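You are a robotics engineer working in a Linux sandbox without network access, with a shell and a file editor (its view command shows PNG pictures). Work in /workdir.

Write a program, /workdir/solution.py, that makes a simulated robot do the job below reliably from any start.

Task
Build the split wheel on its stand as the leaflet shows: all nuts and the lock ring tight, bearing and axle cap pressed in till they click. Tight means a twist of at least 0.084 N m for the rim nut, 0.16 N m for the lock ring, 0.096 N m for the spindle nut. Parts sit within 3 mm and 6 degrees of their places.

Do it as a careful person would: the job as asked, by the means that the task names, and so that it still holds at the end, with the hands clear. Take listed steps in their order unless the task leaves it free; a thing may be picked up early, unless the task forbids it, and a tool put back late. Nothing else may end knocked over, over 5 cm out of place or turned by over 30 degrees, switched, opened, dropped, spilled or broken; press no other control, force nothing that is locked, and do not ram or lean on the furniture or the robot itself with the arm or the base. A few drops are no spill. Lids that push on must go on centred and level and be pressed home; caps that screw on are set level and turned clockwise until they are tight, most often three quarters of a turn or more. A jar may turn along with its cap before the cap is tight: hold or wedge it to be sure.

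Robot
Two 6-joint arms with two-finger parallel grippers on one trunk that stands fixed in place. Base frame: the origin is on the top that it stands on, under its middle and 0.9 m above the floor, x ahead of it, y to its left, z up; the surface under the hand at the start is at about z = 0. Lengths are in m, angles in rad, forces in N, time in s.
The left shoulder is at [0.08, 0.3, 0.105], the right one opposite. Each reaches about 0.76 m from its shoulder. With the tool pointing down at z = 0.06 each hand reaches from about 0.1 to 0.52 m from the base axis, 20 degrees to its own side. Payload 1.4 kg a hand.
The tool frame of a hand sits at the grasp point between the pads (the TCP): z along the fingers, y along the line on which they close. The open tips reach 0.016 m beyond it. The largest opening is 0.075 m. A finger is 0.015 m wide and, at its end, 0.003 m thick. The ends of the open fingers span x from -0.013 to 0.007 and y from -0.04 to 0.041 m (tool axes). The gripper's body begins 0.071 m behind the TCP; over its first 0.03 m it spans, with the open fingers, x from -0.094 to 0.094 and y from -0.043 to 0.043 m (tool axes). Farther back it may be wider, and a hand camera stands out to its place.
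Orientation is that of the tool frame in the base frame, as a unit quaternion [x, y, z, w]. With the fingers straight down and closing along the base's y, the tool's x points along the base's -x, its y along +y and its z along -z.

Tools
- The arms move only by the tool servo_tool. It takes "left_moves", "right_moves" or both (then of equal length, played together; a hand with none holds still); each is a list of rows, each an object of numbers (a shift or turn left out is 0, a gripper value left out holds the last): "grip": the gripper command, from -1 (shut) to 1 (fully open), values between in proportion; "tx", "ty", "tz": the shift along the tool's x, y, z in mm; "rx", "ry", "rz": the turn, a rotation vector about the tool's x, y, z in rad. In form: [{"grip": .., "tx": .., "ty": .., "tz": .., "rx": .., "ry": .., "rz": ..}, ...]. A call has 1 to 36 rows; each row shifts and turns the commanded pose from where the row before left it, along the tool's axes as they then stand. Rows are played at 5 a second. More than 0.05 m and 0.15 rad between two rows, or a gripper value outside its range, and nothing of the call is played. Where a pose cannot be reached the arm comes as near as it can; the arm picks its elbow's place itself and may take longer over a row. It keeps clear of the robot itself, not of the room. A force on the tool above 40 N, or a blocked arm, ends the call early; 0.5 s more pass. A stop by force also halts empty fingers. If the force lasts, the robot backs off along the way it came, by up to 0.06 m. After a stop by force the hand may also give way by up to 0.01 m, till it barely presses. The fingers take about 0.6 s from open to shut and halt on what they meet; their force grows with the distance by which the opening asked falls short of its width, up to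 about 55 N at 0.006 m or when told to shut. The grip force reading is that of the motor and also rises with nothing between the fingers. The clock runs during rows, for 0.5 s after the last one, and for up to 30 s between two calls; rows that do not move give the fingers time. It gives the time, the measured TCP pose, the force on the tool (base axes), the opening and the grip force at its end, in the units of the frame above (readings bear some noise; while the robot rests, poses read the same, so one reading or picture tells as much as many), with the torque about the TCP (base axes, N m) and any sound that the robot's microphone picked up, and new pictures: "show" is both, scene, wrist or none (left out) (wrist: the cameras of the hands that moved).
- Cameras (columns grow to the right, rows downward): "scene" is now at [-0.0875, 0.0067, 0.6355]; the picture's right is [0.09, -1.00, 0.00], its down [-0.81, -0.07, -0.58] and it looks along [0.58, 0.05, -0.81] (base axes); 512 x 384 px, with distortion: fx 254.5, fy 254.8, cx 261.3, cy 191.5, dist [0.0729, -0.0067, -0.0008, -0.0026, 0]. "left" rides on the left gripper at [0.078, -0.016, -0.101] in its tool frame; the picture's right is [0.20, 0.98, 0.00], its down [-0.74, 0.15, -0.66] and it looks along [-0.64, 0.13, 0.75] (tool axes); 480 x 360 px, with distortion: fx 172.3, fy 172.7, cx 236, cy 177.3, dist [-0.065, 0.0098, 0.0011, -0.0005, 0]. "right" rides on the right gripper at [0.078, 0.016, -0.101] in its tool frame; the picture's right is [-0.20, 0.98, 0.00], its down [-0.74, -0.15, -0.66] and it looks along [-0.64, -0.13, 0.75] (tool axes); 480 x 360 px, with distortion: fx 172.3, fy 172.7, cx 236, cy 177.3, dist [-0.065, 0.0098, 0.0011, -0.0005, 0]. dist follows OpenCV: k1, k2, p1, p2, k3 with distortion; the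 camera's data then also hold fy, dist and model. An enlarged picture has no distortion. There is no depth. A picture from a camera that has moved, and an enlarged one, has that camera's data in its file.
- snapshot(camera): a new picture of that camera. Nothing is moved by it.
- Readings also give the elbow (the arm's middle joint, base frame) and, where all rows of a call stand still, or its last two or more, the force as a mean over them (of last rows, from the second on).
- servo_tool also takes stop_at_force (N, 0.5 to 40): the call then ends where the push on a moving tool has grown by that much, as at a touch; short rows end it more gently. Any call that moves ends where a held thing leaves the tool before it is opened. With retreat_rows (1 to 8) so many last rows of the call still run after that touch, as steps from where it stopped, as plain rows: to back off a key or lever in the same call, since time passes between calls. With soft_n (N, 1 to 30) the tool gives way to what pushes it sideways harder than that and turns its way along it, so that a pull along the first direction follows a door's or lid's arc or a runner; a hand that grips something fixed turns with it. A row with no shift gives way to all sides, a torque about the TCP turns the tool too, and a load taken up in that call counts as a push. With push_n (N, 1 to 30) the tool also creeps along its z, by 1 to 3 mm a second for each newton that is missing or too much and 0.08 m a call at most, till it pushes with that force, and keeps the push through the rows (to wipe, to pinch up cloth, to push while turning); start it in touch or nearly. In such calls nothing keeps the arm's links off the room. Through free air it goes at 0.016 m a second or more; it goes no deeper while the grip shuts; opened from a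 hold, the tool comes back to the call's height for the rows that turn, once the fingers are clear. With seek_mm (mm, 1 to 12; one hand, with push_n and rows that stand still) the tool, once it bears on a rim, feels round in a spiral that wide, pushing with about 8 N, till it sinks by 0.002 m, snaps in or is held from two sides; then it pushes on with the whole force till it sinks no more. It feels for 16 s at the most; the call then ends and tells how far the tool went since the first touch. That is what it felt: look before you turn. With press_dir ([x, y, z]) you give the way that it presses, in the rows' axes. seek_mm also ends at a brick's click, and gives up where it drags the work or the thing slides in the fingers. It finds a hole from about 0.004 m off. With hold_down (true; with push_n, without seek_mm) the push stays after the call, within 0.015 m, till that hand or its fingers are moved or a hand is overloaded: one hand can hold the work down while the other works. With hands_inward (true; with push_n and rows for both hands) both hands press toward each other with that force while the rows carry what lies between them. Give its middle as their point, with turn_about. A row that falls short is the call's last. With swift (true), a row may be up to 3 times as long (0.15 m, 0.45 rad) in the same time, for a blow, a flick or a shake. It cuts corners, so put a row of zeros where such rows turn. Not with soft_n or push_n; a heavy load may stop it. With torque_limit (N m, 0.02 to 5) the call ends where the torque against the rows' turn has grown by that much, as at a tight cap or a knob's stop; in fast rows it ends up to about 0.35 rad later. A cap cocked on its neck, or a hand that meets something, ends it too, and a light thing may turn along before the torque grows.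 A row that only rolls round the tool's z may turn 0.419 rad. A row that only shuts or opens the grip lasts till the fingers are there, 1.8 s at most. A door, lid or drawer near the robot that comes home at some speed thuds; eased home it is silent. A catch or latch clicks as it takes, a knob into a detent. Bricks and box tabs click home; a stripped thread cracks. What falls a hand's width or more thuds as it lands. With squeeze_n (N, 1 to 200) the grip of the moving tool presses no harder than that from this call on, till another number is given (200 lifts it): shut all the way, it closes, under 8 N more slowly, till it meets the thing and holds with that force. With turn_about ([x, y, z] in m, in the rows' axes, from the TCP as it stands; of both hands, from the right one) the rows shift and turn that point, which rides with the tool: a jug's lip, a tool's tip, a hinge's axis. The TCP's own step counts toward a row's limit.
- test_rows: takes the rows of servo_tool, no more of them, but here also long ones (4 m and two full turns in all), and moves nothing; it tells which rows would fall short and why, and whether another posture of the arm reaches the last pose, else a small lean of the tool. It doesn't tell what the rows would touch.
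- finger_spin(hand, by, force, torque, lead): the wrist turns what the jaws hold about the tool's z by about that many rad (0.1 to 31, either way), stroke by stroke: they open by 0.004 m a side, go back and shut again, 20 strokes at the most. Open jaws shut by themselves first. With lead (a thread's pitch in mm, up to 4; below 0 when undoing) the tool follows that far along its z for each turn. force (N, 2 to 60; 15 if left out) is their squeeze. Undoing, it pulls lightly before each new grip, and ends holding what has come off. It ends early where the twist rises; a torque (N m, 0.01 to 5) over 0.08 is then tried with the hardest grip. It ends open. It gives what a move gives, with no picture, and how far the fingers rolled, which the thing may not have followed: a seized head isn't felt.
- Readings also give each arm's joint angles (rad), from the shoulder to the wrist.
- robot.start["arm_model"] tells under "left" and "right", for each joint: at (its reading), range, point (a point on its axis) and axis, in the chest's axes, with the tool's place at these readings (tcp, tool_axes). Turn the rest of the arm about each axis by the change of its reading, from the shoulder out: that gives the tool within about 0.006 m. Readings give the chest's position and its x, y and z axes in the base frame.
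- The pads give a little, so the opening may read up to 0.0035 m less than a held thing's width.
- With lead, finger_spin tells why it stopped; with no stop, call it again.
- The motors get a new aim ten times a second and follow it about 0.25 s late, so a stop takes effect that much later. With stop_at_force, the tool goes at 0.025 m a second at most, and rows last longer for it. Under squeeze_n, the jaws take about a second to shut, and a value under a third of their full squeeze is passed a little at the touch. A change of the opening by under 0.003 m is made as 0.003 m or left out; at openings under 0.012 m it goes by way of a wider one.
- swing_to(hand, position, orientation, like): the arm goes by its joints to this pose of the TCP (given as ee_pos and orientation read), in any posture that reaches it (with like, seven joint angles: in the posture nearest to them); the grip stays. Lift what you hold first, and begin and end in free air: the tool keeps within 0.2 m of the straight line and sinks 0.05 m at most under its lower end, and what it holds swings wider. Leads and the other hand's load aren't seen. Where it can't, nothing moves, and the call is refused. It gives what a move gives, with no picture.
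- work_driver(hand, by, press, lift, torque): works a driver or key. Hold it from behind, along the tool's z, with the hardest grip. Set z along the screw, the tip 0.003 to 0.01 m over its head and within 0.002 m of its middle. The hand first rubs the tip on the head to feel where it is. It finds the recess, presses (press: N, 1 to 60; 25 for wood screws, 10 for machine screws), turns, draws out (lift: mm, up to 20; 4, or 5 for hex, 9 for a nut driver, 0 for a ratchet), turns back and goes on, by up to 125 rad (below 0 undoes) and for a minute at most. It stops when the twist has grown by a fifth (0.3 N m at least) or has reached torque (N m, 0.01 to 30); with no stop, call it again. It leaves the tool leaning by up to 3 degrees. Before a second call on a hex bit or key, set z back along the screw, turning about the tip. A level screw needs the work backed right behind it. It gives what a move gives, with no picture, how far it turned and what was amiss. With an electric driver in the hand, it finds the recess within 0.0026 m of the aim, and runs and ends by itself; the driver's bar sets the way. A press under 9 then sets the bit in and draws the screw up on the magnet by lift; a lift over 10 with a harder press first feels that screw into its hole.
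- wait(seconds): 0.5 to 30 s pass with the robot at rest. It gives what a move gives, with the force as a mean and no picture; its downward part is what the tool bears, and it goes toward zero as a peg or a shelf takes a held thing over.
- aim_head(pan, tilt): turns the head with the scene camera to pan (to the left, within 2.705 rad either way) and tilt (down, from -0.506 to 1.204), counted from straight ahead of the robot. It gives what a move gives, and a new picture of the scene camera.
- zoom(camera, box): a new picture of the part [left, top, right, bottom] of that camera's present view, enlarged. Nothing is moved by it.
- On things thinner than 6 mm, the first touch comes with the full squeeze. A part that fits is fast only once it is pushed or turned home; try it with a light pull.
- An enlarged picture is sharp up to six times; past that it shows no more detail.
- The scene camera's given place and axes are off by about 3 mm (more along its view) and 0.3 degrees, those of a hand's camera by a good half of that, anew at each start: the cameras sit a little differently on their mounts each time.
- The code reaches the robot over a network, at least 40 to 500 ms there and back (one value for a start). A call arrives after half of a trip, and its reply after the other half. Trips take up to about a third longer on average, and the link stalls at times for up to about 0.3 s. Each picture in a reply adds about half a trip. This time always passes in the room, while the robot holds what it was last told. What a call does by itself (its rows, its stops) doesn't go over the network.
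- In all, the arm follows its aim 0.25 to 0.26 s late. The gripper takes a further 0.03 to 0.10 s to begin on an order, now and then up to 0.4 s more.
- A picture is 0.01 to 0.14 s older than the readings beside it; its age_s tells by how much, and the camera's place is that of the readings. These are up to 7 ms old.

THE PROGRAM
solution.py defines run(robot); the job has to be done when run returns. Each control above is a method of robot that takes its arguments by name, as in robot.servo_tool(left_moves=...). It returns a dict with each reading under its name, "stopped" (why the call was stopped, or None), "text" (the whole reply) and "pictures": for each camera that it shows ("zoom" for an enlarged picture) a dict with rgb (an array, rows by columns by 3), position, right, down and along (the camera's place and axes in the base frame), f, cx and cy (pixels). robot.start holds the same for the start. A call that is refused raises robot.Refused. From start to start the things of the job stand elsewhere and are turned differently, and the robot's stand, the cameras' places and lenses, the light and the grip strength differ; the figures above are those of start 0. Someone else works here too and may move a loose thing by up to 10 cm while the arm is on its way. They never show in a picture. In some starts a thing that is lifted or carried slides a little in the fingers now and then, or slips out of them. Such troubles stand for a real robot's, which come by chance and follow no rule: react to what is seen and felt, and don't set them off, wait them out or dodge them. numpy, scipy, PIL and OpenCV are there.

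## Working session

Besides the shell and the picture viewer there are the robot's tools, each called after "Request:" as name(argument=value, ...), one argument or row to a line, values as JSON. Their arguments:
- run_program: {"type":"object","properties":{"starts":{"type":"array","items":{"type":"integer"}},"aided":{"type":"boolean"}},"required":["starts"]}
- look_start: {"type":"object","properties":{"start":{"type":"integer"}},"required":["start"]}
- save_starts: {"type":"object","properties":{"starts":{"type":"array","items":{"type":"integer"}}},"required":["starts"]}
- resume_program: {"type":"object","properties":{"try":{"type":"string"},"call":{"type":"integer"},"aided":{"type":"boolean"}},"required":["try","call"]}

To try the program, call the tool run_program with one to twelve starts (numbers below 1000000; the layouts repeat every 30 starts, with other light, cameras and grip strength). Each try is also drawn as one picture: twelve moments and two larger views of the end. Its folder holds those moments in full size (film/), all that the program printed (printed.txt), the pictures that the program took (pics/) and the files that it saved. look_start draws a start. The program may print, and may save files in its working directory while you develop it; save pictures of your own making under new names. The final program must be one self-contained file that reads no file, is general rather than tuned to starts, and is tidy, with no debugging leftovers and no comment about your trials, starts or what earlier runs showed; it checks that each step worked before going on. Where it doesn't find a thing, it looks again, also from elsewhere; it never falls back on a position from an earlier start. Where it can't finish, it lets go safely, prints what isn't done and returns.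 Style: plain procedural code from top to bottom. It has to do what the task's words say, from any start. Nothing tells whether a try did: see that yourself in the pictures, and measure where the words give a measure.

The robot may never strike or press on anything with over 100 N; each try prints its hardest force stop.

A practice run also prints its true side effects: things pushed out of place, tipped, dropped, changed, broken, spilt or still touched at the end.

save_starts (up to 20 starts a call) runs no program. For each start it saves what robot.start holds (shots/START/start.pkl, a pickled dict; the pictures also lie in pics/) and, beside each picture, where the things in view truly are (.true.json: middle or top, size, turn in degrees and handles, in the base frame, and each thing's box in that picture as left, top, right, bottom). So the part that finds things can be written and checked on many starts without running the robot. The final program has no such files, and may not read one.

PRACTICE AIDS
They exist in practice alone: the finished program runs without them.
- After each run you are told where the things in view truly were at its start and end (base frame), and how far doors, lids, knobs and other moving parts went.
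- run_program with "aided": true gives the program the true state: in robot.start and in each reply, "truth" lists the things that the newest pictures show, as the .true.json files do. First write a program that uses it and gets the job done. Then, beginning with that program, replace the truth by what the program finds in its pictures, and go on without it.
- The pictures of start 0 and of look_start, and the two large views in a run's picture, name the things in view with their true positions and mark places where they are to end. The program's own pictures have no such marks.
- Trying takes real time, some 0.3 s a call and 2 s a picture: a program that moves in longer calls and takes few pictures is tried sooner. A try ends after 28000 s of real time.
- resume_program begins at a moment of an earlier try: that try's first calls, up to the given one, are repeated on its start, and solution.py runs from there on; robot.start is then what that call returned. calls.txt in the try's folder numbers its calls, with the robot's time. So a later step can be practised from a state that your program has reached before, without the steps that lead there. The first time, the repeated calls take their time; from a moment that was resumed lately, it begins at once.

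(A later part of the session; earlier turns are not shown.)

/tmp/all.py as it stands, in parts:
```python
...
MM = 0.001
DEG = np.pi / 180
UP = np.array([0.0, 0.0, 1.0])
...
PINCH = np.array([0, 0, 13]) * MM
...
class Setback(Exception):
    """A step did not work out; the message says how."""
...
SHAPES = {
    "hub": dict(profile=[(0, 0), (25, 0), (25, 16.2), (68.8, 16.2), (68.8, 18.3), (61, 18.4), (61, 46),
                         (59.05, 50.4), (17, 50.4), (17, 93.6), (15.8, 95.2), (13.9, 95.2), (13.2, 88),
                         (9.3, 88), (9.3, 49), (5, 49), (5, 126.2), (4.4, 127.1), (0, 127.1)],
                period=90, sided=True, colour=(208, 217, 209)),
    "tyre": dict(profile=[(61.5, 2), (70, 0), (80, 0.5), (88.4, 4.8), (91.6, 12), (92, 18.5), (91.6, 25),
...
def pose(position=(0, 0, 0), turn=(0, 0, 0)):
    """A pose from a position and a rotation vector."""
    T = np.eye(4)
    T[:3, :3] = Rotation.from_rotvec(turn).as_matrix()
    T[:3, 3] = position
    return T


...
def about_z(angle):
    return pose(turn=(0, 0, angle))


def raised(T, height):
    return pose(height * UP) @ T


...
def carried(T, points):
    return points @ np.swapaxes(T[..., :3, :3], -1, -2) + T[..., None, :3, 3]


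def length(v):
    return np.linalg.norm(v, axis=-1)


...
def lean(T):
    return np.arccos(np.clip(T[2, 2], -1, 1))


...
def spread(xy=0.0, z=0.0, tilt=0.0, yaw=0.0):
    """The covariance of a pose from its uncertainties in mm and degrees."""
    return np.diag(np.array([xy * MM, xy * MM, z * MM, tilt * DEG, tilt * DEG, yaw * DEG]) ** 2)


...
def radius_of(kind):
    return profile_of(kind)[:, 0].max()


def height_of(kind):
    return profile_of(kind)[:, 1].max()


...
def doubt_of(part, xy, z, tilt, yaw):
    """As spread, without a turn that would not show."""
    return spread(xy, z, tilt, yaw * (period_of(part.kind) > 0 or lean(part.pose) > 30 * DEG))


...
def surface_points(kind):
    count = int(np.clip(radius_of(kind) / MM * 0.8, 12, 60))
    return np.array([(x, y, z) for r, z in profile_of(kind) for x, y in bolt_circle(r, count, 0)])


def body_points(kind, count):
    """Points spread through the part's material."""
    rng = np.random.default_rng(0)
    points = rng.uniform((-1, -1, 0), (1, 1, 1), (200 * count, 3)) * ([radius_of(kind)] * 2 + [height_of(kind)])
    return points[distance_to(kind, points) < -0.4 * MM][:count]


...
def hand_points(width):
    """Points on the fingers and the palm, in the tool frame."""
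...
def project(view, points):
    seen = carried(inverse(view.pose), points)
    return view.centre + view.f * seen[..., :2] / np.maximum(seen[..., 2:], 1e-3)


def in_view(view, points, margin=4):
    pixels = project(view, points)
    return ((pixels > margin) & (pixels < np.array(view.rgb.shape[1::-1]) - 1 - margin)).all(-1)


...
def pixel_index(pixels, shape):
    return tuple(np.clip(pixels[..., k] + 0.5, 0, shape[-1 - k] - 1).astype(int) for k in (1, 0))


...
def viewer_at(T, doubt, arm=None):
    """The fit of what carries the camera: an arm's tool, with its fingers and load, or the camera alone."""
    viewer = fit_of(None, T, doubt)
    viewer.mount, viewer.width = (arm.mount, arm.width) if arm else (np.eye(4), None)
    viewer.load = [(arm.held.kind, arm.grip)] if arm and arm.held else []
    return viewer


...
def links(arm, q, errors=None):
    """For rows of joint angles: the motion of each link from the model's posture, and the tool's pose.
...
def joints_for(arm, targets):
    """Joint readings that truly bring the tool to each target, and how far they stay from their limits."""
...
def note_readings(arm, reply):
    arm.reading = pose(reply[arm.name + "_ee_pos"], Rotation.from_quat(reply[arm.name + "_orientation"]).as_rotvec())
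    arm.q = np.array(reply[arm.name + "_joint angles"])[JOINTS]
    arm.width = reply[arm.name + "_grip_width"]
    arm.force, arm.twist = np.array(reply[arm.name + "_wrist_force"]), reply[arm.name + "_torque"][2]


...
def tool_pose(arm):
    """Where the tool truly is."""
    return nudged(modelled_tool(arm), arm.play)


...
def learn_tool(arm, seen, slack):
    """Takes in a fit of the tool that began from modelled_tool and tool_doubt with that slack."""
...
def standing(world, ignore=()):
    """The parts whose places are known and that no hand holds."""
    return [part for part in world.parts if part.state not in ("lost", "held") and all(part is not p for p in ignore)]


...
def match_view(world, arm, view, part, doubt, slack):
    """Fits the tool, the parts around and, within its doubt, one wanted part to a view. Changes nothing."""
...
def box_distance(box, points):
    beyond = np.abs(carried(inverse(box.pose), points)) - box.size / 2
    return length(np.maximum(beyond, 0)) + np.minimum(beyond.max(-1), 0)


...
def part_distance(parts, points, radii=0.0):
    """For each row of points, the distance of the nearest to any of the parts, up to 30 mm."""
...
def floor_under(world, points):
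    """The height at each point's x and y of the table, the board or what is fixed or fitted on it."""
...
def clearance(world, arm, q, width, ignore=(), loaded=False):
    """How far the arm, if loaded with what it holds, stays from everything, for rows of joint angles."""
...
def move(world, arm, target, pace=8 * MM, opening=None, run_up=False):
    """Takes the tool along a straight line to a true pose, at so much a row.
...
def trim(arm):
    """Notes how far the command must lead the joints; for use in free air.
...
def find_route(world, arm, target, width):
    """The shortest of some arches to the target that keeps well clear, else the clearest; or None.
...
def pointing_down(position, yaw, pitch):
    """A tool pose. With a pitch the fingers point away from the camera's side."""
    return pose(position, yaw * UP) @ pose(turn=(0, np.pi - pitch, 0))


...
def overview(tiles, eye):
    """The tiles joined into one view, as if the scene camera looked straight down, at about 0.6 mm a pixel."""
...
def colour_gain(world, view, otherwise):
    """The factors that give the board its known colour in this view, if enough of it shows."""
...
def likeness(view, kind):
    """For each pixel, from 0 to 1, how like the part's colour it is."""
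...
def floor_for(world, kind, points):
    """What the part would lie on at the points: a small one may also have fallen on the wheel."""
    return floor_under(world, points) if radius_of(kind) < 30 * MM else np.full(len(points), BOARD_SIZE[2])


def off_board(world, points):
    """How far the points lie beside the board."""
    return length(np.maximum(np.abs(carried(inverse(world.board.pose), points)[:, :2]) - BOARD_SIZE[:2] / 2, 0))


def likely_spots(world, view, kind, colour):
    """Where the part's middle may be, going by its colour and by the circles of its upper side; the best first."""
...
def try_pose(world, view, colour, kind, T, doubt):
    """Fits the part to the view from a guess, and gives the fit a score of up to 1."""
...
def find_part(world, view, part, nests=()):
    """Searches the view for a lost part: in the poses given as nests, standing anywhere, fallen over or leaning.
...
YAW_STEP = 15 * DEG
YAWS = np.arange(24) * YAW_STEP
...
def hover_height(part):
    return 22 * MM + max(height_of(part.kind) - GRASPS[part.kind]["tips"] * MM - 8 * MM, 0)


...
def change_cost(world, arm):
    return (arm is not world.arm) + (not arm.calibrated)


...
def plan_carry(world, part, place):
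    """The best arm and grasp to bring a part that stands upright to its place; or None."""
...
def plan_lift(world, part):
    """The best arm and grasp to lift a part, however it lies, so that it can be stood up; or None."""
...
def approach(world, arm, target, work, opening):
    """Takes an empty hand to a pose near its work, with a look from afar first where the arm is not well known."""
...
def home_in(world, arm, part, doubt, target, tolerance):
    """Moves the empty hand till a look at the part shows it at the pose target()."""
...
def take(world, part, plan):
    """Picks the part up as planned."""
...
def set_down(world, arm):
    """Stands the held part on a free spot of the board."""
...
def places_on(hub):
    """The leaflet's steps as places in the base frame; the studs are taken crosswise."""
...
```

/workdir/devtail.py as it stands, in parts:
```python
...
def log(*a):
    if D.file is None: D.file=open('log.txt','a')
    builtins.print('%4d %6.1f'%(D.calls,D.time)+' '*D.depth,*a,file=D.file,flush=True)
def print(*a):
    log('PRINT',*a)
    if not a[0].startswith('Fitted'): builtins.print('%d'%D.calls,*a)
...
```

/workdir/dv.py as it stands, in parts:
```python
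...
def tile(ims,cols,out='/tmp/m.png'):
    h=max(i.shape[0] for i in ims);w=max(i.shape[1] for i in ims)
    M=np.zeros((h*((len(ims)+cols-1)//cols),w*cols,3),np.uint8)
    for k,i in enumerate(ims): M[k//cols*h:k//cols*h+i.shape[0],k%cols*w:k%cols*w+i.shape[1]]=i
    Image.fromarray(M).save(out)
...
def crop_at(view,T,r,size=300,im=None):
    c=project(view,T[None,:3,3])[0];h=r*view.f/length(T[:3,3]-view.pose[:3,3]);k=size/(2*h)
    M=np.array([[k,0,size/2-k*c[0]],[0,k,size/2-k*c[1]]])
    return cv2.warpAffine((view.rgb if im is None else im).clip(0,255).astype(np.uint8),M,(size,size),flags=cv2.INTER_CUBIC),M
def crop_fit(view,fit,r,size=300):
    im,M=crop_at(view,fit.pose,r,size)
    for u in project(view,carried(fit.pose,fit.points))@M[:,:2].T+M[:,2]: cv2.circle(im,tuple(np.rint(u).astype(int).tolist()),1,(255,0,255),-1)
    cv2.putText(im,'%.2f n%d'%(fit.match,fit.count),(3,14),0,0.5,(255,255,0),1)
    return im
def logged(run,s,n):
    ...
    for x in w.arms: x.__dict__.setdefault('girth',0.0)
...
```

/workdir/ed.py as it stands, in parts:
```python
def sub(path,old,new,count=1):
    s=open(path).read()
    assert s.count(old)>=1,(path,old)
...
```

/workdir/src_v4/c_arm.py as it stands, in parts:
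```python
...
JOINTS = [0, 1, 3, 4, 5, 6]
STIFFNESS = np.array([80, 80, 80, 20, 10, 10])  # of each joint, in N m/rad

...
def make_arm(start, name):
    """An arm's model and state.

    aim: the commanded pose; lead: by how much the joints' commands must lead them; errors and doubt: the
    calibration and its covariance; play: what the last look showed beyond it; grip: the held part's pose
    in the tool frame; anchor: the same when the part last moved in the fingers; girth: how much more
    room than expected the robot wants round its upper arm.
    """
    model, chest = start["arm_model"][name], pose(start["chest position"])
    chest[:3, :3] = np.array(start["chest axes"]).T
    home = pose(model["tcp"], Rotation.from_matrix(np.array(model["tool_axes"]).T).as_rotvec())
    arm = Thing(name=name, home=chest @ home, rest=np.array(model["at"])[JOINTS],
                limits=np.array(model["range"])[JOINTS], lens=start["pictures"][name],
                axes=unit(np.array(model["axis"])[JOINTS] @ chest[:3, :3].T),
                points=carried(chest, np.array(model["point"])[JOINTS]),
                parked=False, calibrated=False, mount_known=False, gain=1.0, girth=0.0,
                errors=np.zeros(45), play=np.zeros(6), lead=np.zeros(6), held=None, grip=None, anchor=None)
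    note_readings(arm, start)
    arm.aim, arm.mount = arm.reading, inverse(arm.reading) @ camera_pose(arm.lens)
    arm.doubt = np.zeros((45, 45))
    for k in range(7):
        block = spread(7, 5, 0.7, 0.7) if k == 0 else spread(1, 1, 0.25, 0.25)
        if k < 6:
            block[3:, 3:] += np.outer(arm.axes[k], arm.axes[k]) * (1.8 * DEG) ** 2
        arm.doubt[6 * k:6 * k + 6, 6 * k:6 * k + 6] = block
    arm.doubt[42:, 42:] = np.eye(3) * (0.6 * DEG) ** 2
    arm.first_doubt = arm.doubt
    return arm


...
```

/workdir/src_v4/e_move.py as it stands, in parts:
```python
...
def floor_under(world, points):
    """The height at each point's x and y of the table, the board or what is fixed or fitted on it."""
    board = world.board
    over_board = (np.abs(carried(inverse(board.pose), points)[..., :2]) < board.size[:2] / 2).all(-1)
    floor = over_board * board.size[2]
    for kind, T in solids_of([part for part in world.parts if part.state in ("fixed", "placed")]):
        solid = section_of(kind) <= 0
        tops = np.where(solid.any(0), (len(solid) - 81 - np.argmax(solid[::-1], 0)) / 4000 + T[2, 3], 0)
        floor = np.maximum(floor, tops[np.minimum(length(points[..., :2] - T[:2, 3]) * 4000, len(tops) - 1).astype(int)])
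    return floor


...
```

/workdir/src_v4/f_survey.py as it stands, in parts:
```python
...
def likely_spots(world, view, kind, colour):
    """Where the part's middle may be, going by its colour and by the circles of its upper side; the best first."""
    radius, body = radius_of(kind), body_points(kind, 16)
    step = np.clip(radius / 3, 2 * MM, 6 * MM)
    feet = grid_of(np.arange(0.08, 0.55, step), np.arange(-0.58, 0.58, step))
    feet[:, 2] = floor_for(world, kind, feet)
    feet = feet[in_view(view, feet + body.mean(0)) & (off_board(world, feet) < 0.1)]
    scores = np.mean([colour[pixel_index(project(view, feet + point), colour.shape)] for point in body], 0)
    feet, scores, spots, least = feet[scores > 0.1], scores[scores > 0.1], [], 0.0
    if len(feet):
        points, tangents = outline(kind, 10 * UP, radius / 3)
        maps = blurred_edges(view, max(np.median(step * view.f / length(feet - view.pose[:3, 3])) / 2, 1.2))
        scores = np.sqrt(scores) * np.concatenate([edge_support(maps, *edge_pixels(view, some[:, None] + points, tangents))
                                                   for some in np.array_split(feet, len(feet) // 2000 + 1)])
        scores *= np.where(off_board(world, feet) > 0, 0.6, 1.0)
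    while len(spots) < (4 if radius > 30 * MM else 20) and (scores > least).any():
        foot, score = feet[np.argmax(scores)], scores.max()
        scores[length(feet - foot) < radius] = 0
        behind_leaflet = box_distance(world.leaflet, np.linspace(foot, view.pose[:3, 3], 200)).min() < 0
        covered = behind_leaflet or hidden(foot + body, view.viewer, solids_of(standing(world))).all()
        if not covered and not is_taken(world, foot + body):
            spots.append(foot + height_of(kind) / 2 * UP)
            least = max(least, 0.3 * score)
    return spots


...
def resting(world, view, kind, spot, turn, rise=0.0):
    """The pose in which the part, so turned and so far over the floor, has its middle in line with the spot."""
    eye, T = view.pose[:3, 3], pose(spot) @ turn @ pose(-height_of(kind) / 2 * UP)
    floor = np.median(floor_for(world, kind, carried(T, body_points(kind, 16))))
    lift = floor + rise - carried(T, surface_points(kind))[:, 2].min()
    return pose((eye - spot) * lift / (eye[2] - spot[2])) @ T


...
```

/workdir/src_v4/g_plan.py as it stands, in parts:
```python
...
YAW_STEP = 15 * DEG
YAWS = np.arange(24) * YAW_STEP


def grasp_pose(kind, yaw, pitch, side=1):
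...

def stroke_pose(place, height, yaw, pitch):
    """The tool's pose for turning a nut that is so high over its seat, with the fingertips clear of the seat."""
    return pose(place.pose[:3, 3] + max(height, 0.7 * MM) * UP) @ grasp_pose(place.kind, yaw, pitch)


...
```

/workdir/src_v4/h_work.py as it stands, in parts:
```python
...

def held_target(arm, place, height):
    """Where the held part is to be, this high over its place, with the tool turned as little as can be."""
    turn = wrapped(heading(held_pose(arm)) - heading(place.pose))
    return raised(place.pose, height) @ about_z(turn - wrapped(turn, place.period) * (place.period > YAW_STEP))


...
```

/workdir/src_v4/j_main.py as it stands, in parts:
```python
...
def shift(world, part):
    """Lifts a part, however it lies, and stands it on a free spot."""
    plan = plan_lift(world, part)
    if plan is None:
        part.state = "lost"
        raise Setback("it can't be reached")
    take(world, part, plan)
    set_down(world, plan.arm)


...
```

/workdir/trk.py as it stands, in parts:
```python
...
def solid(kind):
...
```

```bash
cd /workdir && for f in runs/014_start4 runs/011_start6 runs/013_start0 runs/013_start1 runs/013_start2 runs/013_start3; do echo $f; grep -B6 -A25 -m1 "UNSEEN" $f/log.txt | grep "  find\|=travel" | head -3 | cut -c1-150; done; awk '$1>=62 && $1<=69' runs/014_start5/log.txt | cut -c1-250 | head -20;  awk '$1>=221 && $1<=222' runs/014_start5/log.txt | cut -c1-250 | head
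```

```text
runs/014_start4
  19   49.8   =travel left [218.0 108.2 48.5] yaw -119 0.031 -> None miss [-1.2 1.1 -0.96 0.45 0.07 -0.07] lag [-1.2 1.1 -0.86] 
  23   53.9  find spindle nut False 4.4s
  24   66.6   =travel left [170.0 470.0 170.0] yaw 57 0.075 -> None miss [0.01 1.2 -0.52 -0.04 -0.21 -0.02] lag [0.00 1.1 -0.56] 
runs/011_start6
 103  289.6   =travel right [254.4 -119.4 52.6] yaw 105 0.0298 -> None miss [-0.68 1.1 -1.1 0.15 0.11 0.17] lag [-0.69 1.1 -1.1] 
 108  302.2   =travel right [170.0 -470.0 170.0] yaw -57 0.075 -> None miss [0.71 0.70 0.69 -0.13 0.23 -0.25] lag [0.73 0.68 0.69] 
 119  303.4  find spacer tube False 3.3s
runs/013_start0
 160  252.9  =travel left [358.5 -12.8 50.0] yaw -60 0.027 -> None miss [-1.3 -2.4 1.4 -0.53 -0.20 -0.40] lag [-1.3 -2.4 1.5] 
 164  256.1  find rim nut [399.6 -13.3 11.7] yaw 2 lean 3 TRUTH [402.0 -18.0 14.0] t0 y-90.0 2.5s
 165  264.8  =travel left [392.9 -12.8 52.9] yaw 2 0.027 -> None miss [0.69 -0.39 -3.4 0.01 0.30 -0.10] lag [0.65 -0.45 -3.5] 
runs/013_start1
 408  756.1  =travel left [358.9 -14.0 50.0] yaw -60 0.027 -> None miss [-0.31 -0.74 -3.1 0.47 -0.31 -0.23] lag [-0.37 -0.80 -3.1] 
 414  762.2  find rim nut [360.2 -15.9 9.0] yaw 1 lean 0 TRUTH [360.0 -18.0 14.0] t0 y-90.0 0.4s
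 415  765.6  =travel left [359.1 -14.0 50.0] yaw -59 0.027 -> None miss [-0.83 -0.75 -0.15 -0.11 -0.12 -0.29] lag [-0.83 -0.80 -0.09] 
runs/013_start2
 240  445.9  =travel left [362.4 -60.0 50.0] yaw -62 0.027 -> None miss [-0.45 -1.7 3.7 -0.22 -0.22 -0.43] lag [-0.38 -1.6 3.6] 
 244  449.6  find rim nut [343.5 -159.4 9.0] yaw -12 lean 0 TRUTH [340.0 -159.0 14.0] t0 y-101.0 0.4s
 245  455.0  =travel left [342.0 -154.7 50.5] yaw -72 0.027 -> None miss [-4.2 -2.9 4.3 -0.69 -0.23 -0.77] lag [-4.1 -2.8 4.3] 
runs/013_start3
 150  248.2  =travel left [358.7 -8.1 50.0] yaw -59 0.027 -> None miss [-0.36 0.28 3.8 -0.27 -0.17 -0.20] lag [-0.33 0.29 3.8] 
 154  251.7  find rim nut [360.2 -10.3 9.0] yaw 2 lean 0 TRUTH [360.0 -18.0 14.0] t0 y-90.0 1.6s
 155  256.2  =travel left [359.0 -8.3 50.0] yaw -58 0.027 -> None miss [-0.03 0.09 0.60 -0.29 -0.36 0.15] lag [-0.04 0.09 0.65] 
  62  122.7    > l 9  F [1.0 -0.90 -0.30] Tq [-0.01 0.00 0.02] w 59.5 gf 0.0 z 41.3 q5,7 [0.86 0.20]  
  62  122.7   =move left [349.5 -173.9 36.4] yaw -45 {'run_up': np.True_} -> None miss [-1.4 -0.21 0.07 -0.20 0.28 0.23] lag [1.1 0.17 -1.8] 
  63  122.7   look m=0.78 n=466 dtool [0.14 -0.14 0.32 0.02 0.01 -0.02] | outer rim m=0.79 n=411 d [-0.04 0.17 -0.03 0.00 0.00 0.00] TRUTH [352.0 -178.0 19.0] t0 y-90.0  
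  64  124.9  > l 1 {'squeeze_n': 200} F [0.20 -1.8 0.40] Tq [0.09 -0.04 -0.06] w 45.1 gf 60.0 z 41.6 q5,7 [0.86 0.20]  
  65  127.0   > l 7  F [0.10 1.8 -2.9] Tq [-0.03 -0.02 0.01] w 45.1 gf 59.9 z 56.4 q5,7 [1.0 0.19]  
  65  127.0  =move left [350.7 -174.3 64.9] yaw -46 0.006 -> None miss [2.7 -6.5 13.1 -2.3 -1.3 -0.04] lag [5.3 -5.8 11.2] 
  66  127.0  look m=0.65 n=40 dtool [-0.51 0.07 -0.47 0.01 0.03 -0.07] | held m=0.80 n=436 d [0.29 -0.05 0.15 -0.45 -0.64 0.47]  
  66  127.0 DELIVER left outer rim
  66  127.0  =plan_goal left outer rim -> [316.1 93.2 59.0] yaw -0  
  67  131.1   > l 17  F [-1.2 0.10 -0.70] Tq [0.00 0.02 0.01] w 0.0 gf 46.3 z 190.3 q5,7 [1.0 0.18] stopped in row 5 (left hand): the held thing left the tool; the commanded pose is now the measured one stopped in row 5 (left hand): the held thing le
  67  131.1 PRINT Trouble with the outer rim: it slipped out of the fingers.
  67  131.1 BACK_OFF left
  68  132.2  > l 1  F [2.9 -3.6 1.7] Tq [0.00 -0.03 0.05] w 24.8 gf 0.2 z 194.2 q5,7 [1.0 0.18]  
  68  132.2  WITHDRAW left
  69  134.3    > l 6  F [-0.80 0.50 -0.70] Tq [0.03 0.01 0.04] w 24.8 gf 0.1 z 214.8 q5,7 [1.2 0.18]  
  69  134.3   =move left [350.9 -167.5 205.5] yaw -46 -> None miss [0.78 0.12 -4.6 0.43 0.51 0.09] lag [0.72 0.08 -4.6] 
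  69  134.3 LOCATE outer rim outer rim
 221  414.6  look m=0.48 n=153 dtool [0.11 0.83 -1.3 0.21 0.10 0.01] m=0.58 n=158 dtool [-2.8 9.2 5.1 0.24 0.34 0.00] | held m=0.76 n=92 d [0.44 0.36 0.46 0.32 -0.25 -0.00]  
 221  414.6 DELIVER left spacer tube
 221  414.6  =plan_goal left spacer tube -> [316.1 93.2 58.5] yaw 30  
 222  418.5   > l 14  F [-1.0 0.60 -1.1] Tq [0.03 -0.02 0.02] w 0.0 gf 46.2 z 196.0 q5,7 [1.4 0.13] stopped in row 6 (left hand): the held thing left the tool; the commanded pose is now the measured one heard: thud | stopped in row 6 (left hand): the
 222  418.5 PRINT Trouble with the spacer tube: it slipped out of the fingers.
 222  418.5 BACK_OFF left
```

```bash
cd /workdir && export OMP_NUM_THREADS=1 OPENBLAS_NUM_THREADS=1; cat > /tmp/t.py <<'EOF'
import sys;sys.path.insert(0,'/workdir')
from dv import *
w=pickle.load(open('runs/014_start1/cp0196.pkl','rb'));a=w.arms[0]
pl=[p for p in places_on(w.hub.pose) if p.kind=='spacer tube'][0];part=[p for p in w.parts if p.kind=='spacer tube'][0]
plan=plan_carry(w,part,pl);T=raised(part.pose@plan.grasp,hover_height(part))
q=find_route(w,a,T,0.06);print(np.degrees(q));print(links(a,q)[1][:,:3,3]*1000)
for e in range(5,60,5):
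    c,t=links(a,np.radians([[0,50,e,0,90,0]]));print(e,length(carried(c[2],a.points[3:4])[0,0]-a.points[1])*1000)
import glob
m=[]
for f in glob.glob('runs/014_start*/v*.pkl')[::3]:
    b,name,*_=pickle.load(open(f,'rb'));x=[a for a in pickle.loads(b).arms if a.name==name][0];m.append((np.degrees(x.q[2]),f))
print(sorted(m)[:25:2])
EOF
python3 /tmp/t.py
```

```text
[[39.48 18.97 77.17 79.91 89.32 10.09]
 [39.49 18.96 72.93 83.5  89.32 10.1 ]
 [39.48 14.3  74.66 81.15 89.36 10.14]
 [42.56 16.06 69.69 80.57 89.25  8.48]
 [47.38 21.73 60.87 81.16 89.06  5.87]
 [52.21 27.42 52.03 81.75 88.87  3.25]
 [57.04 33.11 43.17 82.34 88.68  0.63]
 [61.89 38.82 34.29 82.94 88.49 -2.  ]
 [66.76 44.54 25.38 83.53 88.3  -4.63]
 [69.7  49.31 20.85 83.69 88.13 -6.23]
 [69.72 52.35 22.84 83.24 88.   -6.25]
 [69.78 49.74 34.1  75.59 88.   -6.22]
 [69.83 47.27 42.97 69.45 88.01 -6.2 ]
 [69.85 45.92 47.82 66.09 88.02 -6.19]
 [69.86 45.56 49.11 65.2  88.02 -6.19]]
[[ 307.99   83.22  145.65]
 [ 307.61   83.43  163.79]
 [ 306.91   84.23  181.34]
 [ 310.11   58.64  193.13]
 [ 310.8    16.86  198.57]
 [ 305.09  -25.37  201.81]
 [ 292.87  -67.    202.93]
 [ 274.22 -106.96  202.01]
 [ 249.38 -144.2   199.16]
 [ 231.84 -166.28  181.8 ]
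 [ 231.81 -167.69  147.42]
 [ 232.66 -171.54  121.31]
 [ 232.13 -171.16  102.67]
 [ 231.34 -169.6    92.  ]
 [ 231.07 -169.02   89.1 ]]
5 514.7399643885553
10 515.9718781810926
15 516.222117832539
20 515.4902062586565
25 513.777538859761
30 511.0873809101745
35 507.42486145142595
40 502.79696370548356
45 497.21251203395934
50 490.6821554794235
55 483.2183479359106
[(np.float64(14.78231111437524), 'runs/014_start8/v0094.pkl'), (np.float64(19.423269254934908), 'runs/014_start6/v0064.pkl'), (np.float64(24.17881895452074), 'runs/014_start8/v0264.pkl'), (np.float64(25.38203032429547), 'runs/014_start8/v0174.pkl'), (np.float64(28.705185536054245), 'runs/014_start8/v0085.pkl'), (np.float64(29.392734890211234), 'runs/014_start8/v0101.pkl'), (np.float64(31.398087173169117), 'runs/014_start0/v0112.pkl'), (np.float64(33.40343945612699), 'runs/014_start1/v0114.pkl'), (np.float64(34.606650825901724), 'runs/014_start3/v0116.pkl'), (np.float64(38.216284935225914), 'runs/014_start8/v0266.pkl'), (np.float64(40.5081161157492), 'runs/014_start4/v0081.pkl'), (np.float64(40.90918657234078), 'runs/014_start8/v0081.pkl'), (np.float64(42.226989501141674), 'runs/014_start9/v0070.pkl')]
```

```bash
cd /workdir && cat ed.py && cat > /tmp/e.py <<'EOF'
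exec(open('ed.py').read())
sub(C,'''    note_readings(arm, start)
''','''    arm.limits[2, 0] = ELBOW_BEND
    note_readings(arm, start)
''')
sub(C,'''STIFFNESS =''','''ELBOW_BEND = 30 * DEG  # the least that keeps the arm short of its full stretch
STIFFNESS =''')
sub(E,'''    """The height at each point's x and y of the table, the board or what is fixed or fitted on it."""''',
'''    """The height of the table, the board or what is fixed or fitted on it, at each point or below it."""''')
sub(E,'''        tops = np.where(solid.any(0), (len(solid) - 81 - np.argmax(solid[::-1], 0)) / 4000 + T[2, 3], 0)
        floor = np.maximum(floor, tops[np.minimum(length(points[..., :2] - T[:2, 3]) * 4000, len(tops) - 1).astype(int)])
''','''        ends = (np.array([np.argmax(solid, 0), len(solid) - 1 - np.argmax(solid[::-1], 0)]) - 80) / 4000 + T[2, 3]
        cells = np.minimum(length(points[..., :2] - T[:2, 3]) * 4000, solid.shape[1] - 1).astype(int)
        bottom, top = (ends * solid.any(0))[:, cells]
        floor = np.maximum(floor, top * (points[..., 2] > bottom - 4 * MM))
''')
sub(F,'''    feet[:, 2] = floor_for(world, kind, feet)
''','''    on_top, beneath = (floor_for(world, kind, feet + z * UP)[:, None] for z in (1, 0))
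    feet = np.vstack([feet + on_top * UP, (feet + beneath * UP)[(beneath < on_top)[:, 0]]])
''')
sub(F,'''    floor = np.median(floor_for(world, kind, carried(T, body_points(kind, 16))))
''','''    feet = carried(T, body_points(kind, 16)) * [1, 1, 0] + (spot[2] - height_of(kind) / 2) * UP
    floor = np.median(floor_for(world, kind, feet))
''')
sub(G,'''def stroke_pose(''','''def way_out(world, part, way):
    """How far to push the part along a level way for more room, and how hemmed in it is then, as a share of now."""
    body, others = carried(part.pose, surface_points(part.kind)), standing(world, [part])
    shifts = np.arange(0, 0.11, 0.005)[:, None] * way
    spots = body.mean(0) + shifts
    gaps = [length((spots - other.pose[:3, 3])[:, :2]) - radius_of(other.kind) for other in others]
    gaps += [box_distance(world.leaflet, spots) - 15 * MM]
    crowding = np.exp((radius_of(part.kind) - np.array(gaps)) / (15 * MM)).sum(0) + 4 * length(shifts)
    touch, floors = part_distance(others, body + shifts[:, None]), floor_under(world, spots + 8 * MM * way - UP)
    blocked = np.cumsum((touch < min(touch[0], 2 * MM) - 0.3 * MM) | (floors != floors[0])) > 0
    k = np.argmin(np.where(blocked, np.inf, crowding))
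    return shifts[k], crowding[k] / crowding[0]


def plan_nudge(world, part):
    """The arm, the tool's pose and the shift with which shut fingers, leaned as needed, push a part; or None."""
    body, best = carried(part.pose, surface_points(part.kind)), None
    middle, top = np.r_[body.mean(0)[:2], body[:, 2].min()], np.r_[body.mean(0)[:2], body[:, 2].max()]
    leans = np.array([(roll, tilt, 0) for roll in range(-60, 61, 12) for tilt in (-24, -12, 0, 12, 24)]) * DEG
    turns = np.array([pose(turn=turn) @ pointing_down((0, 0, 0), k * np.pi / 2, 0) for k in (1, 2, 3) for turn in leans])
    turns[:, :3, 3] = -carried(turns, PINCH[None])[:, 0]
    turns[:, 2, 3] += 2 * MM - carried(turns, hand_points(0))[..., 2].min(1)
    for yaw in YAWS:
        way = about_z(yaw)[:3, 0]
        shift, crowding = way_out(world, part, way)
        behind = (((middle - body) @ way).max() + 11 * MM) * way
        starts = pose(middle - behind, yaw * UP) @ turns
        ends = pose(shift + 4 * MM * way) @ starts
        for arm in world.arms if crowding < 0.7 else []:
            costs = 10 * crowding + np.tile(np.abs(leans) @ [2, 4, 0], 3) + change_cost(world, arm)
            for poses in (starts, ends, (starts + ends) / 2, starts @ DRAWN_BACK, ends @ DRAWN_BACK):
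                open_to = costs < (best.cost if best else np.inf)
                if open_to.any():
                    q, room = joints_for(arm, poses[open_to])
                    free = (room > 0.03) & (clearance(world, arm, q, 0, [part]) > 1.5 * MM)
                    costs[open_to] += np.where(free, np.exp(-room.clip(0) / 0.06), np.inf)
            eyes = carried(starts @ DRAWN_BACK, arm.mount[None, :3, 3])
            sight = top + np.linspace(0.05, 1, 30)[:, None] * (eyes - top)
            costs += 10 * (part_distance(standing(world, [part]), sight) < 0)
            k = np.argmin(costs)
            if costs[k] < (best.cost if best else np.inf):
                best = Thing(cost=costs[k], arm=arm, start=starts[k], shift=(ends - starts)[k, :3, 3])
    return best


def stroke_pose(''')
sub(G,'''YAWS = np.arange(24) * YAW_STEP
''','''YAWS = np.arange(24) * YAW_STEP
DRAWN_BACK = pose(-40 * MM * UP)
''')
sub(H,'''def held_target(''','''def nudge(world, part):
    """Pushes a part that the fingers can't get round into the open. It then has to be found again."""
    plan, planned = plan_nudge(world, part), part.pose
    if plan is None:
        part.state = "lost"
        raise Setback("it can't be reached")
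    arm, scrape = plan.arm, 2.5 * MM * (height_of(part.kind) < 6 * MM)

    def start():
        return pose((part.pose - planned)[:3, 3] - scrape * UP) @ plan.start

    approach(world, arm, start() @ DRAWN_BACK, planned, 0)
    home_in(world, arm, part, doubt_of(part, 2, 0.3, 0, 6), lambda: start() @ DRAWN_BACK, (2, 2, 2))
    trim(arm)
    try:
        move(world, arm, start(), 5 * MM)
        move(world, arm, pose(plan.shift) @ start(), 5 * MM)
    finally:
        part.pose, part.state = pose(plan.shift) @ part.pose, "lost"
        move(world, arm, tool_pose(arm) @ DRAWN_BACK)


def held_target(''')
sub(J,'''    """Lifts a part, however it lies, and stands it on a free spot."""
    plan = plan_lift(world, part)
    if plan is None:
        part.state = "lost"
        raise Setback("it can't be reached")
    take(world, part, plan)
    set_down(world, plan.arm)
''','''    """Lifts a part, however it lies, and stands it on a free spot; or pushes it to where it can be lifted."""
    plan = plan_lift(world, part)
    if plan:
        take(world, part, plan)
        set_down(world, plan.arm)
    else:
        nudge(world, part)
''')
EOF
python3 /tmp/e.py && cat > cov2.py <<'EOF'
from dv import *
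from multiprocessing import Pool
def base():
    w=pickle.load(open('runs/014_start5/cp0286.pkl','rb'))
    w.parts=[p for p in w.parts if p.state!='loose']
    for a in w.arms: a.limits[2,0]=ELBOW_BEND
    return w
def job(a):
    kind,az,r=a;w=base()
    xy=w.hub.pose[:2,3]+r*MM*np.array([np.cos(az*DEG),np.sin(az*DEG)]);p=Thing(kind=kind,pose=pose(np.r_[xy,.009]),state='loose',doubt=spread())
    if off_board(w,p.pose[None,:3,3])[0]>0: return ' '*24
    w.parts.append(p);t=time.time();pl=plan_nudge(w,p);t=time.time()-t
    if not pl: return '%-24s'%('. %.0fs'%t)
    p.pose=pose(pl.shift)@p.pose;ok=plan_lift(w,p)
    return '%-24s'%('%s %2.0f d%4.0f L%3.0f %s %.0fs'%(pl.arm.name[0],180-lean(pl.start)/DEG,np.arctan2(pl.shift[1],pl.shift[0])/DEG,length(pl.shift)*1000,'ok' if ok else 'NO',t))
RS=[72,80,88,96,104,116]
if __name__=='__main__':
    AZ=[0,20,40,60,90,130,180,230,270,300,320,340]
    with Pool() as P: R=P.map(job,[(sys.argv[1],az,r) for az in AZ for r in RS],1)
    print(RS)
    for i,az in enumerate(AZ): print('%3d'%az,'|'.join(R[i*6:i*6+6]))
EOF
export OMP_NUM_THREADS=1 OPENBLAS_NUM_THREADS=1; time python3 cov2.py 'axle spacer'
```

```text
def sub(path,old,new,count=1):
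    s=open(path).read()
    assert s.count(old)>=1,(path,old)
    assert count!=1 or s.count(old)==1,(path,old,s.count(old))
    open(path,'w').write(s.replace(old,new))
A,B,C,D,E,F,G,H,I,J=['/workdir/src/'+n for n in 'a_head.py b_vision.py c_arm.py d_look.py e_move.py f_survey.py g_plan.py h_work.py i_fasten.py j_main.py'.split()]
[72, 80, 88, 96, 104, 116]
  0 . 8s                    |. 8s                    |. 3s                    |. 2s                    |. 5s                    |                        
 20 . 9s                    |. 8s                    |. 4s                    |. 2s                    |. 1s                    |. 7s                    
 40 . 10s                   |. 8s                    |. 6s                    |. 4s                    |. 2s                    |. 2s                    
 60 . 8s                    |l 65 d 165 L109 ok 8s   |l 65 d 165 L109 ok 6s   |l 27 d 165 L109 ok 5s   |l 17 d 165 L109 ok 4s   |l 24 d 120 L 54 ok 2s   
 90 . 8s                    |l 60 d 180 L 69 ok 6s   |l 65 d  30 L 69 ok 6s   |l 24 d 165 L104 ok 3s   |l 36 d 150 L 69 ok 3s   |l 17 d 120 L 39 ok 1s   
130 . 8s                    |l 65 d  30 L109 ok 7s   |l 38 d  45 L109 ok 3s   |l 36 d  60 L 89 ok 2s   |l 12 d  60 L 79 ok 1s   |l 48 d  90 L 64 ok 3s   
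180 . 9s                    |. 9s                    |. 8s                    |l 24 d 105 L 39 ok 2s   |l 12 d -75 L109 ok 5s   |                        
230 . 10s                   |r 60 d -30 L109 ok 8s   |r 36 d -45 L109 ok 9s   |l 24 d -45 L104 ok 4s   |l 12 d -60 L 74 ok 2s   |l  0 d -75 L 49 ok 1s   
270 . 8s                    |r 61 d 180 L104 ok 7s   |r 36 d 180 L104 ok 6s   |r 24 d-165 L 94 ok 4s   |r 12 d-165 L 79 ok 3s   |l 24 d -60 L 39 ok 1s   
300 . 9s                    |. 8s                    |. 7s                    |r 34 d-165 L109 ok 5s   |r 49 d-165 L109 ok 4s   |r 27 d-150 L 84 ok 2s   
320 . 8s                    |. 8s                    |. 6s                    |. 4s                    |. 2s                    |. 2s                    
340 . 8s                    |. 8s                    |. 4s                    |. 2s                    |. 1s                    |                        
real	3m21.214s
user	5m35.336s
sys	0m30.333s
```

```bash
cd /workdir && cat > /tmp/e.py <<'EOF'
exec(open('ed.py').read())
sub(G,'''for tilt in (-24, -12, 0, 12, 24)])''','''for tilt in range(-45, 46, 15)])''')
sub(G,'''.sum(0) + 4 * length(shifts)''','''.sum(0) + 7 * length(shifts)''')
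sub(G,'''if crowding < 0.7 else''','''if crowding < 0.8 else''')
EOF
python3 /tmp/e.py; sed -i 's/^RS=.*/RS=[88,96,104,112,120,128]/; s/AZ=\[.*\]/AZ=[15,30,45,180,310,325,340]/' cov2.py; export OMP_NUM_THREADS=1 OPENBLAS_NUM_THREADS=1; time python3 cov2.py 'axle spacer'
```

```text
[88, 96, 104, 112, 120, 128]
 15 . 7s                    |. 4s                    |. 3s                    |. 11s                   |                        |                        
 30 . 8s                    |. 4s                    |. 3s                    |. 2s                    |. 8s                    |                        
 45 l 67 d -15 L 29 NO 9s   |l 67 d  30 L 19 ok 7s   |. 4s                    |l 45 d 120 L 64 ok 2s   |l 32 d 120 L 64 ok 1s   |l 47 d 120 L 64 ok 2s   
180 . 9s                    |l 24 d 105 L 39 ok 1s   |l 12 d -90 L 89 ok 3s   |                        |                        |                        
310 . 8s                    |r 47 d-150 L109 ok 7s   |r 47 d-150 L109 ok 5s   |r 45 d-120 L 59 ok 2s   |l 32 d-120 L 54 ok 2s   |l 32 d-120 L 54 ok 2s   
325 . 8s                    |. 5s                    |. 3s                    |. 2s                    |r 47 d-105 L104 ok 3s   |. 9s                    
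340 . 7s                    |. 3s                    |. 2s                    |. 8s                    |                        |                        
real	1m34.796s
user	2m39.453s
sys	0m13.674s
```

```bash
cd /workdir && cat > /tmp/t.py <<'EOF'
import sys;sys.path.insert(0,'/workdir')
from dv import *
def hand(run,s,n,kind):
    w,a,v,_,_=logged(run,s,n);f=match_view(w,a,v,None,None,0.0002);learn_tool(a,f.tool,f.slack)
    v.viewer=viewer_at(tool_pose(a),spread(),a);v.pose=v.viewer.pose@a.mount;v.gain=colour_gain(w,v,a.gain);return w,v
def scene(run,s,n):
    b,pics=pickle.load(open(f'runs/{run}_start{s}/s{n:04d}.pkl','rb'));w=pickle.loads(b)
    v=overview(pics,pics[0]['position']);v.pose=w.scene_error@v.pose;v.viewer,v.gain=viewer_at(v.pose,spread()),w.scene_gain;return w,v
def go(w,v,kind,tag):
    p=[p for p in w.parts if p.kind==kind and p.state=='lost'][0];t=time.time();ok=find_part(w,v,p)
    print(tag,ok and (p.pose[:3,3]*1000,lean(p.pose)/DEG),'%.1fs'%(time.time()-t))
if __name__=='__main__':
  for n in(233,247,249,251,253,255,257,259): go(*hand('014',11,n,'hub bearing'),'hub bearing',n)
  go(*scene('014',11,245),'hub bearing','scene')
  go(*scene('014',5,305),'axle spacer','scene')
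  go(*scene('014',4,35),'spindle nut','scene') if os.path.exists('runs/014_start4/s0035.pkl') else 0
EOF
cp /tmp/t.py fnd.py; export OMP_NUM_THREADS=1 OPENBLAS_NUM_THREADS=1; python3 fnd.py; grep -h "  find\|^.\{12\} find" runs/014_start{4,8,9,10,11}/log.txt | awk '$1>14' | grep -v False | cut -c1-120
```

```text
233 (array([311.04,   1.67,   9.  ]), np.float64(0.0)) 2.4s
247 False 3.7s
249 False 4.0s
251 False 4.2s
253 False 3.7s
255 False 5.3s
257 False 5.2s
259 False 4.7s
scene (array([311.29,   1.54,   9.  ]), np.float64(0.0)) 2.2s
scene (array([313.43,  -3.38,   9.  ]), np.float64(0.0)) 0.8s
scene (array([224.52,  41.5 ,   9.  ]), np.float64(8.537736462515939e-07)) 1.5s
  35   67.9  find spindle nut [224.5 41.5 9.0] yaw -1 lean 0 TRUTH  1.3s
  31   71.3  find spindle nut [216.9 112.7 9.0] yaw -0 lean 0 TRUTH [219.0 116.0 14.0] t0 y-90.0 0.4s
  56  120.5  find tyre [324.8 296.7 9.0] yaw -0 lean 0 TRUTH [326.0 300.0 28.0] t0 y-88.0 0.3s
  94  192.4  find outer rim [344.5 -172.3 9.0] yaw -0 lean 0 TRUTH [347.0 -168.0 19.0] t0 y-91.0 0.3s
 131  260.4  find disc spacer [241.4 -11.6 9.0] yaw -0 lean 0 TRUTH [243.0 -9.0 13.0] t0 y-90.0 0.2s
 167  331.3  find brake rotor [254.6 -276.0 18.6] yaw -1 lean 12 TRUTH [258.0 -272.0 25.0] t12 y-86.0 1.1s
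 199  394.1  find lock ring [241.5 -82.3 9.0] yaw 6 lean 0 TRUTH [244.0 -80.0 14.0] t0 y-90.0 0.4s
 262  529.5  find spacer tube [237.4 -159.5 9.0] yaw -0 lean 0 TRUTH [239.0 -158.0 28.0] t0 y-95.0 0.3s
 314  622.8  find hub bearing [304.4 -25.8 9.0] yaw -0 lean 0 TRUTH [306.0 -23.0 13.0] t0 y-90.0 0.9s
  68  121.2  find spacer tube [249.3 -162.2 9.0] yaw -0 lean 0 TRUTH [240.0 -157.0 28.0] t0 y-90.0 0.2s
 117  193.7  find hub bearing [318.2 -27.8 9.0] yaw -0 lean 0 TRUTH [308.0 -23.0 13.0] t0 y-90.0 1.0s
 168  285.1  find axle spacer [318.2 -73.6 9.0] yaw -0 lean 0 TRUTH [309.0 -69.0 14.0] t0 y-92.0 0.2s
 201  331.1  find wide washer [240.3 171.4 18.4] yaw -0 lean 0 TRUTH [230.0 176.0 20.0] t0 y-90.0 0.2s
 232  375.0  find spindle nut [243.0 378.4 9.0] yaw 30 lean 0 TRUTH  0.4s
 321  540.5  find axle cap [412.6 180.8 9.0] yaw -0 lean 0 TRUTH  0.6s
  98  181.4  find rim washer [393.3 421.1 17.7] yaw -0 lean 0 TRUTH [392.0 422.0 19.0] t0 y-90.0 0.2s
 127  227.2  find rim washer [272.9 421.0 18.1] yaw -0 lean 0 TRUTH [272.0 422.0 19.0] t0 y-94.0 0.2s
 156  272.8  find rim washer [312.1 421.0 17.7] yaw -0 lean 0 TRUTH [311.0 422.0 19.0] t0 y-89.0 0.3s
 183  313.9  find rim washer [352.2 420.5 17.9] yaw -0 lean 0 TRUTH [351.0 422.0 19.0] t0 y-90.0 0.3s
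 214  363.7  find rim nut [360.3 -17.6 9.0] yaw 1 lean 0 TRUTH [358.0 -16.0 14.0] t0 y-90.0 0.4s
 291  525.1  find rim nut [402.0 -17.2 9.0] yaw 1 lean 0 TRUTH [400.0 -16.0 14.0] t0 y-90.0 0.5s
  98  189.6  find rim washer [317.2 289.8 9.0] yaw -0 lean 0 TRUTH [317.0 288.0 10.0] t0 y-129.0 0.4s
 134  252.5  find disc spacer [275.3 44.8 67.8] yaw -0 lean 0 TRUTH [275.0 45.0 72.0] t0 y-41.0 0.3s
 174  324.7  find spacer tube [284.6 -135.2 17.0] yaw 42 lean 90 TRUTH [298.0 -122.0 17.0] t90 y-51.0 1.0s
 259  527.4  find hub bearing [223.7 99.7 76.1] yaw 153 lean 90 TRUTH [311.0 1.0 13.0] t0 y-152.0 5.1s
```

```bash
cd /workdir && cat > /tmp/t.py <<'EOF'
import sys;sys.path.insert(0,'/workdir')
from fnd import *
ims=[]
for n in(255,257,247):
    w,v=hand('014',11,n,'hub bearing');kind='hub bearing';c=likeness(v,kind);print(v.gain)
    sp=likely_spots(w,v,kind,c);print(np.array(sp)[:5]*1000 if sp else None)
    f=try_pose(w,v,c,kind,pose((.3112,.0016,.009)),spread(1.6,.02));print(f.score,f.match,f.count,f.shown,f.pose[:3,3]*1000)
    ims+=[crop_fit(v,f,.025),crop_at(v,f.pose,.025,im=np.repeat(c[...,None],3,2)*255)[0]]
tile(ims,6)
EOF
export OMP_NUM_THREADS=1 OPENBLAS_NUM_THREADS=1; python3 /tmp/t.py
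```

```text
[0.9  0.92 0.98]
[[309.67   0.67  13.  ]
 [413.67 -12.33  13.  ]
 [422.33  31.    13.  ]
 [327.    26.67  13.  ]
 [305.33  35.33  13.  ]]
0.47894033044576645 0.7708333333333334 192 0.9696969696969697 [311.01   1.7    9.  ]
[0.86 0.9  0.95]
[[309.67   0.67  13.  ]
 [357.33 -16.67  13.  ]
 [400.67 -16.67  13.  ]
 [357.33 -60.    13.  ]
 [422.33  26.67  13.  ]]
0.5045466585159302 0.744 125 0.6983240223463687 [311.03   1.49   9.  ]
[0.9  0.94 0.99]
[[309.67   0.67  13.  ]
 [305.33  87.33 101.  ]
 [422.33 208.67  13.  ]
 [361.67 152.33  68.81]
 [387.67 109.    68.81]]
0.5095148149289582 0.7368421052631579 76 0.5801526717557252 [311.23   1.82   9.  ]
```

View /tmp/m.png

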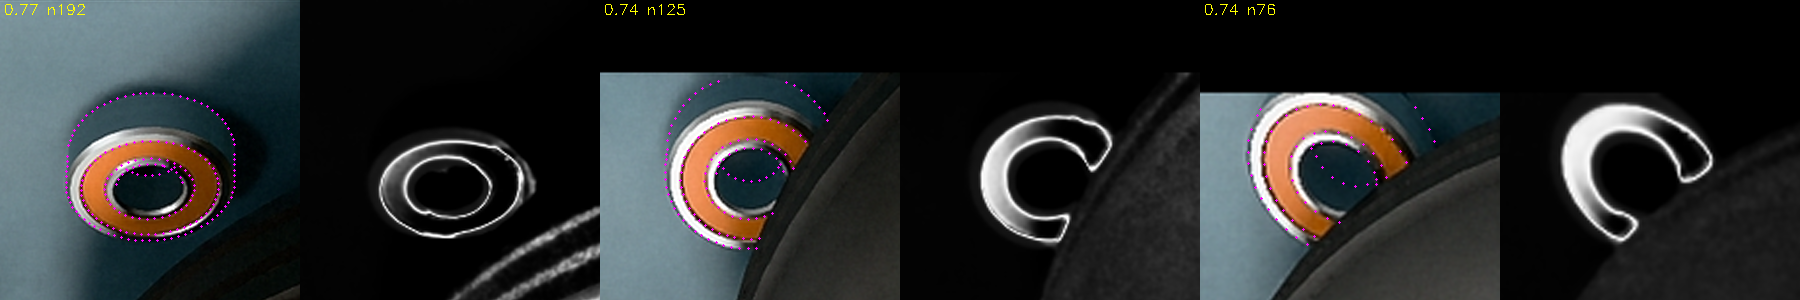

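```bash
cd /workdir && cat > col.py <<'EOF'
from dv import *
from multiprocessing import Pool
def samples(v,T,kind):
    body=carried(T,body_points(kind,60));body=body[in_view(v,body)]
    return (v.tones[pixel_index(project(v,body),v.tones.shape[:2])]**2-10)*v.gain
def one(f):
    run,s=f.split('/')[1].split('_start');n=int(f[-8:-4]);out=[]
    w,a,v,part,doubt=logged(run,int(s),n)
    if a.held or not a.calibrated or part is None or part.state!='loose': return out
    m=match_view(w,a,v,None,None,0.0002);v.viewer=m.tool;v.gain=colour_gain(w,v,a.gain)
    for g in m.fits:
        if g.count>40 and g.match>0.6 and g.shown>0.7 and g.pose[2,3]<0.025 and g.kind!='hub': out.append((g.kind,'hand',int(s),samples(v,g.pose,g.kind)))
    return out
def sc(s):
    b,pics=pickle.load(open(f'runs/014_start{s}/s0013.pkl','rb'));w=pickle.load(open(f'runs/014_start{s}/cp0018.pkl','rb'))
    v=overview(pics,pics[0]['position']);v.pose=w.scene_error@v.pose;v.gain=w.scene_gain
    return [(p.kind,'scene',s,samples(v,p.pose,p.kind)) for p in w.parts if p.state=='loose']
if __name__=='__main__':
    with Pool() as P: R=sum(P.map(one,sorted(glob.glob('runs/014_start*/v*.pkl'))[::1],8)+P.map(sc,range(12)),[])
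    pickle.dump(R,open('/tmp/col.pkl','wb'))
EOF
cat > /tmp/t.py <<'EOF'
import sys;sys.path.insert(0,'/workdir')
from dv import *
R=pickle.load(open('/tmp/col.pkl','rb'))
def like(rgb,c):
    own=np.float32(c)+6;h=own/own.sum();rgb=rgb+6;l=rgb.sum(1)
    return (np.exp(-((rgb/l[:,None]-h)**2).sum(1)/(0.04+0.45*length(h-1/3))**2)*(l<2.2*own.sum())).mean()
for k in SHAPES:
    if 'peg' in k or not any(r[0]==k for r in R): continue
    c=SHAPES[k]['colour'];H=[r[3] for r in R if r[0]==k and r[1]=='hand'];S=[r[3] for r in R if r[0]==k and r[1]=='scene']
    f=lambda c:[np.percentile([like(x,c) for x in X],[3,20,50]) for X in(H[:150],S)]
    from scipy.optimize import minimize
    o=minimize(lambda d:-np.log(np.minimum(f(np.array(c)*[1+d[0],1,1+d[1]]),.5)+.03).sum(),[0.,0.],method='Nelder-Mead',options=dict(initial_simplex=[[0,0],[.1,0],[0,-.1]],maxfev=40))
    c2=np.rint(np.array(c)*[1+o.x[0],1,1+o.x[1]]);print('%-12s'%k,len(H),c,*f(c),'|',c2,*f(c2))
EOF
export OMP_NUM_THREADS=1 OPENBLAS_NUM_THREADS=1; time python3 col.py; python3 /tmp/t.py
```

```text
tyre         27 (58, 60, 55) [0.35 0.49 0.57] [0.67 0.73 0.85] | [56. 60. 57.] [0.48 0.55 0.63] [0.5  0.62 0.78]
outer rim    32 (18, 92, 167) [0.73 0.77 0.83] [0.94 0.96 0.96] | [ 18.  92. 167.] [0.73 0.77 0.83] [0.94 0.96 0.96]
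brake rotor  18 (174, 182, 174) [0.54 0.6  0.67] [0.91 0.92 0.94] | [174. 182. 174.] [0.54 0.6  0.67] [0.91 0.92 0.94]
disc spacer  20 (212, 91, 82) [0.03 0.05 0.08] [0.52 0.56 0.68] | [364.  91.  83.] [0.5  0.53 0.55] [0.4  0.44 0.51]
axle spacer  39 (13, 95, 47) [0.66 0.85 0.88] [0.67 0.73 0.75] | [13. 95. 47.] [0.66 0.85 0.88] [0.67 0.73 0.75]
spacer tube  48 (95, 65, 16) [0.65 0.88 0.9 ] [0.73 0.75 0.79] | [95. 65. 16.] [0.65 0.88 0.9 ] [0.73 0.75 0.79]
axle cap     6 (211, 178, 38) [0.81 0.83 0.83] [0.86 0.89 0.94] | [211. 178.  38.] [0.81 0.83 0.83] [0.86 0.89 0.94]
rim nut      76 (100, 100, 20) [0.46 0.87 0.91] [0.71 0.78 0.88] | [ 98. 100.  17.] [0.47 0.87 0.92] [0.67 0.75 0.86]
hub bearing  23 (185, 137, 93) [0.09 0.1  0.11] [0.37 0.4  0.42] | [241. 137.  57.] [0.23 0.25 0.26] [0.18 0.23 0.27]
lock ring    18 (32, 38, 46) [0.28 0.46 0.52] [0.54 0.65 0.73] | [26. 38. 46.] [0.49 0.53 0.58] [0.43 0.52 0.64]
spindle nut  48 (190, 200, 193) [0.25 0.31 0.43] [0.71 0.73 0.77] | [151. 200. 213.] [0.31 0.42 0.52] [0.46 0.48 0.5 ]
wide washer  18 (154, 162, 160) [0.25 0.45 0.67] [0.93 0.95 0.96] | [138. 162. 174.] [0.46 0.62 0.74] [0.56 0.63 0.69]
rim washer   53 (144, 149, 144) [0.62 0.7  0.82] [0.89 0.92 0.94] | [144. 149. 144.] [0.62 0.7  0.82] [0.89 0.92 0.94]
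real	1m6.494s
user	2m0.320s
sys	0m5.574s
```

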